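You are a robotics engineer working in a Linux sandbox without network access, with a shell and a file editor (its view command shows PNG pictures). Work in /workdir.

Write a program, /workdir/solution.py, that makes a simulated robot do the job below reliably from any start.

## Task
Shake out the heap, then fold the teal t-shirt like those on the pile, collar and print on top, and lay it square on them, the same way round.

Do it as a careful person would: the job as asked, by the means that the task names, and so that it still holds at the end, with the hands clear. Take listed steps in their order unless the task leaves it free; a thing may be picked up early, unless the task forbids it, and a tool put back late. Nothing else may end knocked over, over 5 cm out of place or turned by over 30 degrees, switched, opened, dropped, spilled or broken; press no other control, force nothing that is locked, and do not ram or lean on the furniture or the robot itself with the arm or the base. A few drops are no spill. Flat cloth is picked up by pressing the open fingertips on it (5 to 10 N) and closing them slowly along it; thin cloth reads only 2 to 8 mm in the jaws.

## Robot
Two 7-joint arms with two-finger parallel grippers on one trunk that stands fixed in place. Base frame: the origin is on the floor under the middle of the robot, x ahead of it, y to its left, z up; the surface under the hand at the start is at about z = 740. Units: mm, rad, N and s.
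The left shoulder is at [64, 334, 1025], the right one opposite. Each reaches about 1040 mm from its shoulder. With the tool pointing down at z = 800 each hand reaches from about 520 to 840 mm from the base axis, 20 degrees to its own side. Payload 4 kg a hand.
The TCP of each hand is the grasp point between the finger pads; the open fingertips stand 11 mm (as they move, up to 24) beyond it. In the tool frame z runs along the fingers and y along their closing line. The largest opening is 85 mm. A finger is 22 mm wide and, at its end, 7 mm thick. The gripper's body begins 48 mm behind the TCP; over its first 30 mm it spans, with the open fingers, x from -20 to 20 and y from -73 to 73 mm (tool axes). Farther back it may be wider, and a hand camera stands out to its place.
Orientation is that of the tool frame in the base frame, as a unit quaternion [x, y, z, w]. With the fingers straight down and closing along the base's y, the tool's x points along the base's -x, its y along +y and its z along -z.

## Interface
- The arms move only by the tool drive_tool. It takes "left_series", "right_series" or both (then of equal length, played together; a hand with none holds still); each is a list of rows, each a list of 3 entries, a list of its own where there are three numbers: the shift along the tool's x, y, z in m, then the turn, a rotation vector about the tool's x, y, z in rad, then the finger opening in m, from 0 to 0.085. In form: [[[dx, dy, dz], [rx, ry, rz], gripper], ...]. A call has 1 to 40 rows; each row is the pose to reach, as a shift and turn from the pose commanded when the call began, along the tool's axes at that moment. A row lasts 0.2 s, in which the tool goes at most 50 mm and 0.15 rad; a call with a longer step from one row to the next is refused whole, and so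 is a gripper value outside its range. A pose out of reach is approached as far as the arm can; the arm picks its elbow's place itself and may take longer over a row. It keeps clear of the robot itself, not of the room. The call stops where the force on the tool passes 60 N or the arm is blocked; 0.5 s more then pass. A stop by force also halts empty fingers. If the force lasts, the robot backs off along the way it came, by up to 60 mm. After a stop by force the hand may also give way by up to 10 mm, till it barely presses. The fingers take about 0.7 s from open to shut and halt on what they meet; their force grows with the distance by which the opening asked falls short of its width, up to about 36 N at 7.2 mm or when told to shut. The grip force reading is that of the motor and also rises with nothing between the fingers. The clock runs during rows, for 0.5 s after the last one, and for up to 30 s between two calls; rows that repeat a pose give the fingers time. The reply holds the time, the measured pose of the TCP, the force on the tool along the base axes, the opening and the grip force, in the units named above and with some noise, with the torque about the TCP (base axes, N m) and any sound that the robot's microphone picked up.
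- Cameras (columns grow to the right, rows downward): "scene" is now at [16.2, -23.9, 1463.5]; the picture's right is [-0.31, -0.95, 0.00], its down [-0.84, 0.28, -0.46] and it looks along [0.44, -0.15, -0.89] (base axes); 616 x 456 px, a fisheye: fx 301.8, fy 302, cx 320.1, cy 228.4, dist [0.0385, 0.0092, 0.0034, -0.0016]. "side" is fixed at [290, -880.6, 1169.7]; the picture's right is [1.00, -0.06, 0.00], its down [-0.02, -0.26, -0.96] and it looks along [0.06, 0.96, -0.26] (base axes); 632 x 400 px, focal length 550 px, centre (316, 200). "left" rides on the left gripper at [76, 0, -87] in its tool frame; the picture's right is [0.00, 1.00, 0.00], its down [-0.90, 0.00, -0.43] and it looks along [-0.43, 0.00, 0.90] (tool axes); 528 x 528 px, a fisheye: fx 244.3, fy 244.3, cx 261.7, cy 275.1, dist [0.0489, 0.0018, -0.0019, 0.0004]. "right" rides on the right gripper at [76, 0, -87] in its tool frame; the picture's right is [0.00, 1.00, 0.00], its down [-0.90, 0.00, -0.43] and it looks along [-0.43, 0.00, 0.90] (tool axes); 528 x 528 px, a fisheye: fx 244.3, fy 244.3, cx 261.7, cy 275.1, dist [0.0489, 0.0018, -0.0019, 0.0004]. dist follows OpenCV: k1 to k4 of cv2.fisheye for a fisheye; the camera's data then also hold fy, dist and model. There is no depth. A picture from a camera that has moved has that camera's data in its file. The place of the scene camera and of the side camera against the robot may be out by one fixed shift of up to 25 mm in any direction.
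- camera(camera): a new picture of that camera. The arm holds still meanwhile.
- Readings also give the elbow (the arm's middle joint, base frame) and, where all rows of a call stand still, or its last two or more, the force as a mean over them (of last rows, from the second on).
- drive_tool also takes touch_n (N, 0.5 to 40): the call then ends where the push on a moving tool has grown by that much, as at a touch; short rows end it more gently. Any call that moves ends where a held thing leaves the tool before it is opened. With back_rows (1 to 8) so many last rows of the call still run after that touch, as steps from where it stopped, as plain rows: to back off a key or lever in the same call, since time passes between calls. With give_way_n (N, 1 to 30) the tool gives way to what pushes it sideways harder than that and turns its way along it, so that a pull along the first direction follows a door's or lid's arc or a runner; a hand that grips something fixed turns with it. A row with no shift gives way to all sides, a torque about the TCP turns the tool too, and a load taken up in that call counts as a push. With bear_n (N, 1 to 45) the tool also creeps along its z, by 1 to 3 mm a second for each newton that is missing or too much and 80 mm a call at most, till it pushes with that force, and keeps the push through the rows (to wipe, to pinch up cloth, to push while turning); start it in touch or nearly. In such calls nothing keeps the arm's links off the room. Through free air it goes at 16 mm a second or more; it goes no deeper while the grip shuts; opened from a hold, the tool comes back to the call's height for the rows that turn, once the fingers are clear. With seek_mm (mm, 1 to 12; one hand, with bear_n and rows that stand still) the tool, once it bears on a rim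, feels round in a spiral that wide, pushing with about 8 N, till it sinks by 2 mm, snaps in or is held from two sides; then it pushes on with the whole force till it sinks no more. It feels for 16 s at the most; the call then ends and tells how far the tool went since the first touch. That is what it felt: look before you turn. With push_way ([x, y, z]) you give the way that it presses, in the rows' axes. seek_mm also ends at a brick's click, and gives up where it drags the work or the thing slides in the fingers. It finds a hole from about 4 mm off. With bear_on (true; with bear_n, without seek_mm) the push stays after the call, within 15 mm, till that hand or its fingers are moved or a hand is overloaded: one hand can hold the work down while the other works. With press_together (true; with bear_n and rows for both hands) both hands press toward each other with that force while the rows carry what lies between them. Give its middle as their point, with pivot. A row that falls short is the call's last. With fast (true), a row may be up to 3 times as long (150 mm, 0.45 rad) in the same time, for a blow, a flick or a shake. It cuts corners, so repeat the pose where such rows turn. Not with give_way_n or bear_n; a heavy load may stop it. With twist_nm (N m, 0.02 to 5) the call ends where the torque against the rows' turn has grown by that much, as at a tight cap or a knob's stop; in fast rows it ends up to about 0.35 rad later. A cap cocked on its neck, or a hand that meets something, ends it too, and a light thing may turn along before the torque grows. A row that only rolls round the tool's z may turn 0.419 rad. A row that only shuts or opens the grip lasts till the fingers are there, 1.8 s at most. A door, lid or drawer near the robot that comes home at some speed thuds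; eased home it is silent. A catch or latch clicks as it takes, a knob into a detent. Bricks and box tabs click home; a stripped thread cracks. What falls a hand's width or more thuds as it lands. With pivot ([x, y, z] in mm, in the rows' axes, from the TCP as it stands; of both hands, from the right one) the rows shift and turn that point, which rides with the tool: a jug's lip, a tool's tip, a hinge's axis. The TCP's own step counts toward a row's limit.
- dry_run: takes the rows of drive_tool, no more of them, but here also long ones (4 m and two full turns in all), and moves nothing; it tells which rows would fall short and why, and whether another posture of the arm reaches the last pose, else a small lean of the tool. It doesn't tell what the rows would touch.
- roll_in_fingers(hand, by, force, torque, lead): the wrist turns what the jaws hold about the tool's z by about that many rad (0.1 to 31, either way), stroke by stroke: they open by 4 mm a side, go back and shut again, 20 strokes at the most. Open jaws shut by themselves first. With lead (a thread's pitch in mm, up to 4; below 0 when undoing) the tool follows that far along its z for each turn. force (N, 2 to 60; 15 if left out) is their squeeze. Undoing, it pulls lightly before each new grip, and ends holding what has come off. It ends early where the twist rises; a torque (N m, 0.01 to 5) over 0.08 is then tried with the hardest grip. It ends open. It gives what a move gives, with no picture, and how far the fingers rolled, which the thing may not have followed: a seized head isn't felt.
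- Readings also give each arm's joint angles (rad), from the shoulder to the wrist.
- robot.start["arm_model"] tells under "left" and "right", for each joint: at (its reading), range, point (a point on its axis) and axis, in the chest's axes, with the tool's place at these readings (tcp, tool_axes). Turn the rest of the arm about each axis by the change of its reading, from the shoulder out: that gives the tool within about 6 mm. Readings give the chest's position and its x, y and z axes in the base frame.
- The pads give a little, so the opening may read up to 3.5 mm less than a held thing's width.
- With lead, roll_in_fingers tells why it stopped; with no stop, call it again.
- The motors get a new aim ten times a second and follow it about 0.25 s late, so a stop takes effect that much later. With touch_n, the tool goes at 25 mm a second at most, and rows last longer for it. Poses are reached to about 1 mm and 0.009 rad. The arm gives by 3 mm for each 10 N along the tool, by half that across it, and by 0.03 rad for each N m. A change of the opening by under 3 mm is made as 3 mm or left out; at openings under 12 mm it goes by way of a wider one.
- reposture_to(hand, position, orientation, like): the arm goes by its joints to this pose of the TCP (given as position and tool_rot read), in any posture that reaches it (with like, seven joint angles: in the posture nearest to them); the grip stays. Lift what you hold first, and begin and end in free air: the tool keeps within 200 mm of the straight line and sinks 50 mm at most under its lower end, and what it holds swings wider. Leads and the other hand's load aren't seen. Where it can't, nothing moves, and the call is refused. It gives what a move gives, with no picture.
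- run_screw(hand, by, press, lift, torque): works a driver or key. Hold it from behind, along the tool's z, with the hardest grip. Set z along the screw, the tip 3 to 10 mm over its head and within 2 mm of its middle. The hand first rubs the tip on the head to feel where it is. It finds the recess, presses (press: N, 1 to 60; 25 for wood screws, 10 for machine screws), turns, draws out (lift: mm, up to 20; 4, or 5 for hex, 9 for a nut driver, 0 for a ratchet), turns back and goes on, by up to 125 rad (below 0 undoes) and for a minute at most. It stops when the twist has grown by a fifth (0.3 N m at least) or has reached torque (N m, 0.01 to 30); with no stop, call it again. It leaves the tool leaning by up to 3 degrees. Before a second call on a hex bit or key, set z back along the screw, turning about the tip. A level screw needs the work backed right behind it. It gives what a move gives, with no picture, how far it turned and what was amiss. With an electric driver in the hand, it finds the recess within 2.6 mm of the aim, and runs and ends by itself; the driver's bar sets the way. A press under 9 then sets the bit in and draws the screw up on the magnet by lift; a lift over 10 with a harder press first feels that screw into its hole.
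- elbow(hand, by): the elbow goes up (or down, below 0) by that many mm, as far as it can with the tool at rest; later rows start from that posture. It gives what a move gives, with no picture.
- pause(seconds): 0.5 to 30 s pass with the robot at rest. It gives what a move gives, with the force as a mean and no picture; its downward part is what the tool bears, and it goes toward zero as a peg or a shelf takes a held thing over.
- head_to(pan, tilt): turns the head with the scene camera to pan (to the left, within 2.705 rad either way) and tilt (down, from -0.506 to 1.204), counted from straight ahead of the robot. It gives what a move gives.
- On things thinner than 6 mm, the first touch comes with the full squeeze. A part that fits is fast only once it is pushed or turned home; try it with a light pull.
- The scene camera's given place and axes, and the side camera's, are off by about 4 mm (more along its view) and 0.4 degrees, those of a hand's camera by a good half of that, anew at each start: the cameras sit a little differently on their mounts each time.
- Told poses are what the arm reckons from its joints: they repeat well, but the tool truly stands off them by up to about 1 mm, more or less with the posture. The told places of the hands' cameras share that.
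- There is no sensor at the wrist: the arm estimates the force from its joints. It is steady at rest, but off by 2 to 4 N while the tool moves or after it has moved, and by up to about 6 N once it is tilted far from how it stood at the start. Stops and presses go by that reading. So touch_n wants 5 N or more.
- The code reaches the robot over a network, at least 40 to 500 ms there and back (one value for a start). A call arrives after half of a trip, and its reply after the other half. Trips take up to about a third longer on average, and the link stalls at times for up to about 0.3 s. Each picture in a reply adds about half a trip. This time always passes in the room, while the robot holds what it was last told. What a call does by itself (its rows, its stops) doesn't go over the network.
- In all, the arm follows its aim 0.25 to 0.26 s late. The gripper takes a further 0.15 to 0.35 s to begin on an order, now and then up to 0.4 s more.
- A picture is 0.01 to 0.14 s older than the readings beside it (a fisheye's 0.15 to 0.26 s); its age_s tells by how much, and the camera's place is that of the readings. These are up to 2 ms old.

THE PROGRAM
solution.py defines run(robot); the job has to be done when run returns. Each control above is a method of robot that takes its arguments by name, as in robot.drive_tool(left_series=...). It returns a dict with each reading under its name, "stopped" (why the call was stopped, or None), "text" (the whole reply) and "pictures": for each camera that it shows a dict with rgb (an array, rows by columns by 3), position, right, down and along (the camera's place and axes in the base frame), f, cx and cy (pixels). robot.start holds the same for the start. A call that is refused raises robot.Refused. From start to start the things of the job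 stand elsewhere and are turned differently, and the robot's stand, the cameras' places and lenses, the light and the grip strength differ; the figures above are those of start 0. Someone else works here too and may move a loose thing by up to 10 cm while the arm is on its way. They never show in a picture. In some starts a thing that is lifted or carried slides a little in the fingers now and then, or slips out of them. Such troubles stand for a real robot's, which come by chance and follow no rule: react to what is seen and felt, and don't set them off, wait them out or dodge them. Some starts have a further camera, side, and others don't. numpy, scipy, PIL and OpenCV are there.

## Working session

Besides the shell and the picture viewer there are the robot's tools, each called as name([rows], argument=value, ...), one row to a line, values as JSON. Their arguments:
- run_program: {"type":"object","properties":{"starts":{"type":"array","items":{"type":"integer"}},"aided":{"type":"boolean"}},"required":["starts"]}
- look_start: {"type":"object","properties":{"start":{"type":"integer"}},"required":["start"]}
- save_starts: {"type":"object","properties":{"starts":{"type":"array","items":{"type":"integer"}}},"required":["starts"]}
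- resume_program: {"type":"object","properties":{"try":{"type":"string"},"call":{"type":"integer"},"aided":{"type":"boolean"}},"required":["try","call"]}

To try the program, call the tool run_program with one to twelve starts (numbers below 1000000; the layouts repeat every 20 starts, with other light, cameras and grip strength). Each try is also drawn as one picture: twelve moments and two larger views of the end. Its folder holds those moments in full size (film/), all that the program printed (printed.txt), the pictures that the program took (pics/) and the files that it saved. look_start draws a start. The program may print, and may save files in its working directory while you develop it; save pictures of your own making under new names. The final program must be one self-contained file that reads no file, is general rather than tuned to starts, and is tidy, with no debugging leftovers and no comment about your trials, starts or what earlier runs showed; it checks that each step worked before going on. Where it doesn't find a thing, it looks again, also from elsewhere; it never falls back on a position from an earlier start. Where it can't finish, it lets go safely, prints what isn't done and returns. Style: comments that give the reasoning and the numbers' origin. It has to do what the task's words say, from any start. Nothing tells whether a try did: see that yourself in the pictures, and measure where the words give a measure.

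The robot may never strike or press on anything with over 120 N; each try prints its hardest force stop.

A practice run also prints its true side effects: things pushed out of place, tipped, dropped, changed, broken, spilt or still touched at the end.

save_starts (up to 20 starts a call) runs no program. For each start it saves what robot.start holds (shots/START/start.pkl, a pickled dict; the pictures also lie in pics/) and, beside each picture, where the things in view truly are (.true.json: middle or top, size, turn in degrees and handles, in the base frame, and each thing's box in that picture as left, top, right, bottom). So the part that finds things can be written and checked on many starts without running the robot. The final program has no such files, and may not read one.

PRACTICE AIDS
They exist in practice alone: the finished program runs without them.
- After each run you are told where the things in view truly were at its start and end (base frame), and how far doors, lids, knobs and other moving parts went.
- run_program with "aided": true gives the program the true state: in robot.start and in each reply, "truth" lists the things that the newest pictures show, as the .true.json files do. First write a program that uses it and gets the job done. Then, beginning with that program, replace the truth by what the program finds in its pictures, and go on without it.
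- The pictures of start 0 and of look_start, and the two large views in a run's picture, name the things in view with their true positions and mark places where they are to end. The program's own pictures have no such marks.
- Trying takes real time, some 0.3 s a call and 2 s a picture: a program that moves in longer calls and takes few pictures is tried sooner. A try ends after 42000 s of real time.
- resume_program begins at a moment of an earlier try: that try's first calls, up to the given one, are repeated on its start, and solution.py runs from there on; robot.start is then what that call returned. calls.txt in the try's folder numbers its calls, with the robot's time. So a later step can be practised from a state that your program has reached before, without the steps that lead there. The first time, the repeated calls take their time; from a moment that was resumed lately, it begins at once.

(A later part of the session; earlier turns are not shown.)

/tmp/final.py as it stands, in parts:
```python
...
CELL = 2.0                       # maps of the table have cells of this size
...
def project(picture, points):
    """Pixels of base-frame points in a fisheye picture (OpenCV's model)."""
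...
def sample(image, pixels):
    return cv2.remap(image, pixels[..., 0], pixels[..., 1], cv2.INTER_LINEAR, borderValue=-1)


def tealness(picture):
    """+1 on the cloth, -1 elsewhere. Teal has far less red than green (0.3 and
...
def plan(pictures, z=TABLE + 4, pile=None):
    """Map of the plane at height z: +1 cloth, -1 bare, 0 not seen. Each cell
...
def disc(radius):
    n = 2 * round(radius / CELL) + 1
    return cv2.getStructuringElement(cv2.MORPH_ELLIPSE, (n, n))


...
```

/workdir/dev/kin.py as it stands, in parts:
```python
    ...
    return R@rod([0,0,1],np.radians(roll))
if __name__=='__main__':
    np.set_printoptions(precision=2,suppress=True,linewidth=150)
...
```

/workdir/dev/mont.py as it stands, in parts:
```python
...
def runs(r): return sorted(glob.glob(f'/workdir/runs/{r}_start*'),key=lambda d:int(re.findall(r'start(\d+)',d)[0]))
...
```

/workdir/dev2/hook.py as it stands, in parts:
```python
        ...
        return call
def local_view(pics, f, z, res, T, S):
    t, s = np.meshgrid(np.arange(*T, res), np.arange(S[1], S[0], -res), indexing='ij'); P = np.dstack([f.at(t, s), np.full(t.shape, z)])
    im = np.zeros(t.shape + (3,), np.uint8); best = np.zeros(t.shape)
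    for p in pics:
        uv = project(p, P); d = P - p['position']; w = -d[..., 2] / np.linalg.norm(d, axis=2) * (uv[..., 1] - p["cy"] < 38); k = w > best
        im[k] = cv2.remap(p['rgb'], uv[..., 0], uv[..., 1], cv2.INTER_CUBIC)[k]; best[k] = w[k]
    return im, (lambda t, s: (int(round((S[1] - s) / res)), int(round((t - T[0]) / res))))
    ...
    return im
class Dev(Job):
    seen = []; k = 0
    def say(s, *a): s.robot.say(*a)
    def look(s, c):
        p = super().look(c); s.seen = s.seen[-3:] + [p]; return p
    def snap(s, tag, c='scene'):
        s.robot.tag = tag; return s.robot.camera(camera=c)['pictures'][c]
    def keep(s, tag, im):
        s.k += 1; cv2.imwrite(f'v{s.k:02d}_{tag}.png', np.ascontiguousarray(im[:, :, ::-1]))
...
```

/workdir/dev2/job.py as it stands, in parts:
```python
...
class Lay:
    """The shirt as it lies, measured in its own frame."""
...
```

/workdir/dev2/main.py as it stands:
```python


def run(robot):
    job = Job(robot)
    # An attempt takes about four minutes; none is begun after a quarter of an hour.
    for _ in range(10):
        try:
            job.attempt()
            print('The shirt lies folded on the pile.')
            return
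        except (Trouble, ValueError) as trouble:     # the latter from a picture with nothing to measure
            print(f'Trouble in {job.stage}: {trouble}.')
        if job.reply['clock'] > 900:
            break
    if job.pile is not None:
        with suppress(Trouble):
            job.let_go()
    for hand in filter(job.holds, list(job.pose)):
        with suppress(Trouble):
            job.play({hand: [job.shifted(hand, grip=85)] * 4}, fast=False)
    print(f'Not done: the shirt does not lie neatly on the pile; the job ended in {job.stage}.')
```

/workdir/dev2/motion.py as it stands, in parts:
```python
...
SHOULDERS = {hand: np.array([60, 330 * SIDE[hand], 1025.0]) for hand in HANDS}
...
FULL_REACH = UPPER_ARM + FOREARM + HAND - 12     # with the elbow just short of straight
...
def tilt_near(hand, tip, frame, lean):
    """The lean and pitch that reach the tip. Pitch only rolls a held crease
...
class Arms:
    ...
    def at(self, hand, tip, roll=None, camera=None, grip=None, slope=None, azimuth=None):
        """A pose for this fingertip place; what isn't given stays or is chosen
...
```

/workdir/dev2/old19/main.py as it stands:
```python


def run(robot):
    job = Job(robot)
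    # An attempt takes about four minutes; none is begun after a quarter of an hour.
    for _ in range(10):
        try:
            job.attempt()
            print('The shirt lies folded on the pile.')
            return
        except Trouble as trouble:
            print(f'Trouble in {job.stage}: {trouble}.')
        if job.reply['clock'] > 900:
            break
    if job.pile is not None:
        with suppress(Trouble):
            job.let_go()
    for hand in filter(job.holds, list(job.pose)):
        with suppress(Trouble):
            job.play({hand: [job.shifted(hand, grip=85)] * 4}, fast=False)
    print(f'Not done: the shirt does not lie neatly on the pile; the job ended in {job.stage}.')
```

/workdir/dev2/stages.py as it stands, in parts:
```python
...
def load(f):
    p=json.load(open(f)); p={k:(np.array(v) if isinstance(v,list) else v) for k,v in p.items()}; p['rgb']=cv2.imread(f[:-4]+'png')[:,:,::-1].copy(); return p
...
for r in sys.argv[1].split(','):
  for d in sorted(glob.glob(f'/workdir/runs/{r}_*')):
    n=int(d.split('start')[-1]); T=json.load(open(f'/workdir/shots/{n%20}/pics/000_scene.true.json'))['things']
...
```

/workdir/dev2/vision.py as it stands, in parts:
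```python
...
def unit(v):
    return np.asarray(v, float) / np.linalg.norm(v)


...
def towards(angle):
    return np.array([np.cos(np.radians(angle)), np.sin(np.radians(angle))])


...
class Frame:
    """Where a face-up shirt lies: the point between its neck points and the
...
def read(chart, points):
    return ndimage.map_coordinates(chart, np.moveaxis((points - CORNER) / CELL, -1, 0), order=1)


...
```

View /workdir/view/a.png

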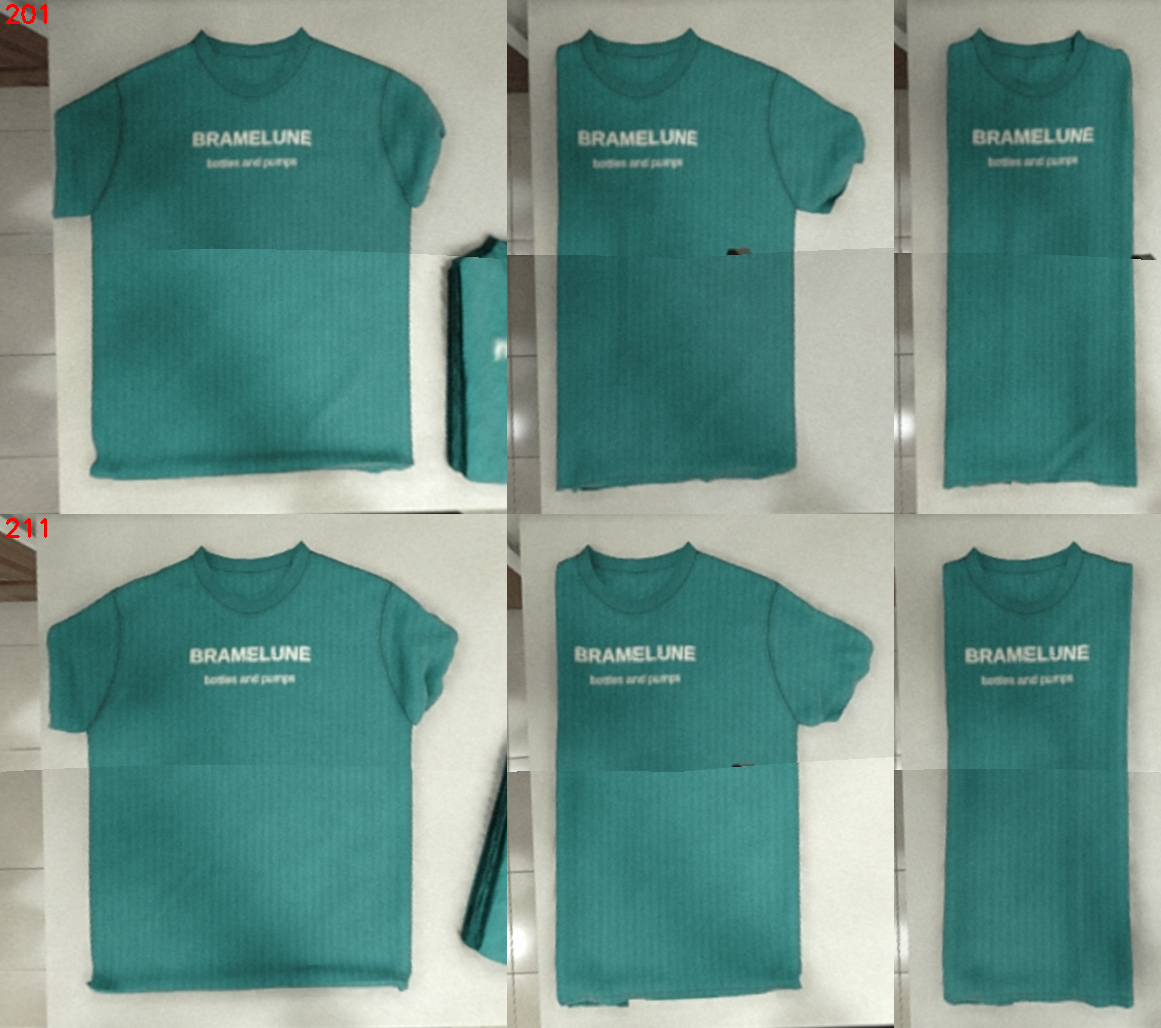

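```bash
cd /workdir/runs; for d in 021_*; do python3 - $d <<'EOF'
import sys
L=[l.split() for l in open(sys.argv[1]+'/calls.txt') if l[0].isdigit()]
out=[]
for i,l in enumerate(L):
    if l[3]=='reposture_to' and i>3: out.append(f"#{l[0]}:"+'/'.join(f'{float(L[k][1])-float(L[k-1][1]):.1f}' for k in range(i,min(i+6,len(L)))))
print(sys.argv[1][-3:],*out)
EOF
done; cp /workdir/solution.py /workdir/dev2/final21.py
cat > /workdir/solution.py <<'EOF'
def run(robot):
    print(robot.start['text'])
EOF
```

```text
200 #61:4.8/2.0/1.5/2.1/2.6/4.1 #75:3.6/2.1/1.4/1.5/2.6/2.8
201 #61:4.6/1.8/1.2/1.4/2.4/3.9 #75:4.1/1.6/1.2/2.6/2.4/2.5
202 #61:3.9/1.9/1.4/1.7/2.7/4.2 #75:3.7/2.7/1.3/2.4/2.5/2.8
203 #61:5.7/2.0/1.3/2.4/2.7/3.3 #75:3.1/2.1/1.3/2.0/2.5/2.8
204 #61:3.9/2.0/1.4/1.5/2.7/3.9 #75:3.5/2.6/1.4/1.5/2.6/2.7
205 #61:3.2/1.9/1.2/1.6/2.6/3.6 #75:3.4/1.9/1.2/2.1/2.6/2.8
206 #61:3.8/1.9/1.3/1.4/2.5/3.4 #75:3.4/2.0/1.2/2.6/2.5/2.8
207 #61:2.7/2.4/1.2/2.1/2.5/3.6 #75:3.4/1.9/1.2/2.7/3.1/2.6
208 #61:5.8/2.1/1.3/1.6/2.6/3.7 #72:10.8/2.2/2.1/4.2/2.9/1.6 #75:4.2/2.9/1.6/1.6/1.5/1.4 #84:1.4/3.0/2.4/3.4/2.9/0.3 #87:3.4/2.9/0.3/1.5/0.3/3.0 #141:4.9/1.8/1.4/1.6/2.6/3.3 #155:3.7/1.9/1.4/2.1/2.8/2.9
209 #61:4.3/2.0/1.3/1.6/3.3/3.6 #75:3.4/2.6/1.4/2.5/3.3/3.6
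210 #61:4.3/1.8/1.2/2.5/2.6/2.9 #75:3.4/2.0/1.1/2.5/3.1/3.3
211 #61:3.9/1.9/1.2/1.5/2.6/4.0 #75:3.7/1.9/1.2/1.5/2.4/2.7
```

View /workdir/runs/021_start208/film/06_163s.png

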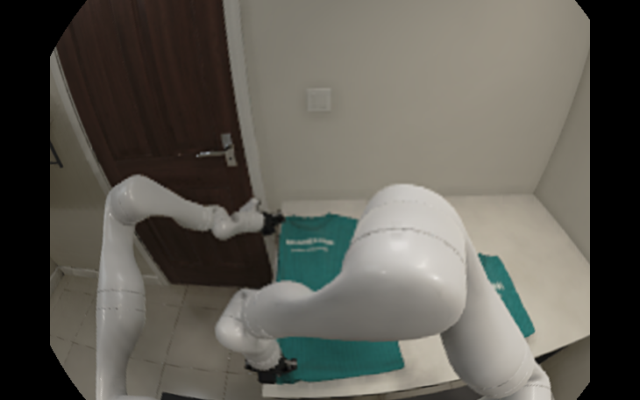

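resume_program(try="021_start208", call=69)

```text
start 208: the program ran to its end; ended at 171 s after 0 calls; force stops 0; side effects: none; picture: runs/022_start208/film.png
truly, at the start (base frame, mm): teal t-shirt middle [377.0, -113.0, 784.0], its own corners (two of the hem, then the upper outer ends) [[283.0, -121.0, 744.0], [387.0, -94.0, 742.0], [296.0, -238.0, 752.0], [308.0, -53.0, 741.0]], the middle of its top edge [486.0, -144.0, 745.0], 12% lying open; folded teal t-shirt middle [432.0, -518.0, 769.0], turned -91.0 degrees; folded teal t-shirt middle [446.0, -518.0, 749.0], turned -92.0 degrees
truly, at the end (base frame, mm): teal t-shirt middle [563.0, -11.0, 746.0], its own corners (two of the hem, then the upper outer ends) [[243.0, 57.0, 755.0], [259.0, -202.0, 741.0], [745.0, -282.0, 742.0], [739.0, -51.0, 743.0]], the middle of its top edge [866.0, 44.0, 742.0], 68% lying open; door lever middle [1022.0, 411.0, 1021.0], turned to -0.0 degrees (shut 0.0, open 40.0); light switch rocker middle [986.0, 14.0, 1193.0], turned to 7.0 degrees (shut -7.0, open 7.0); second light switch rocker middle [986.0, -13.0, 1193.0], turned to 7.0 degrees (shut -7.0, open 7.0)
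truly, parts that move: light switch rocker turns from -7 (shut) to 7 (open) degrees: 7 at the start, 7 to 7 on the way, 7 at the end; second light switch rocker turns from -7 (shut) to 7 (open) degrees: 7 at the start, 7 to 7 on the way, 7 at the end; door lever turns from 0 (shut) to 40 (open) degrees: -0 at the start, -0 to -0 on the way, -0 at the end
clock: 170.6
left_position: [754.4, 187.1, 908.8]
left_tool_rot: [0.94, 0.235, 0.193, 0.154]
left_ft_force: [1.5, -1.3, -1.4]
left_torque: [0.28, 0.23, 0.27]
left_opening: 30.0
left_gripper_force: 0.1
left_joint angles: [0.609, 0.909, 0.951, 1.332, 1.969, -0.949, -3.063]
left_elbow: [340.0, 144.9, 1279.0]
left hand out of reach, approached as far as the arm can: row 2 (row 2: the arm would meet the other arm; short by 6.0 mm and 0.035 rad)
right_position: [313.0, 47.8, 913.7]
right_tool_rot: [0.998, -0.07, 0.0, -0.002]
right_ft_force: [-0.6, 0.3, -0.6]
right_torque: [0.02, -0.01, 0.12]
right_opening: 30.4
right_gripper_force: 0.1
right_joint angles: [0.981, 0.476, 0.007, 1.686, -0.005, 0.976, -1.112]
right_elbow: [171.8, -173.0, 1399.2]
left joints allow a turn about the tool's z of: [6.283, 0.0]
right joints allow a turn about the tool's z of: [0.175, -4.538]
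chest position: [0.1, -0.0, 1024.7]
chest axes: [[1.0, 0.0, 0.0], [0.0, 1.0, 0.0], [0.0, 0.0, 1.0]]
head pan, tilt: [-0.049, 0.681]
```

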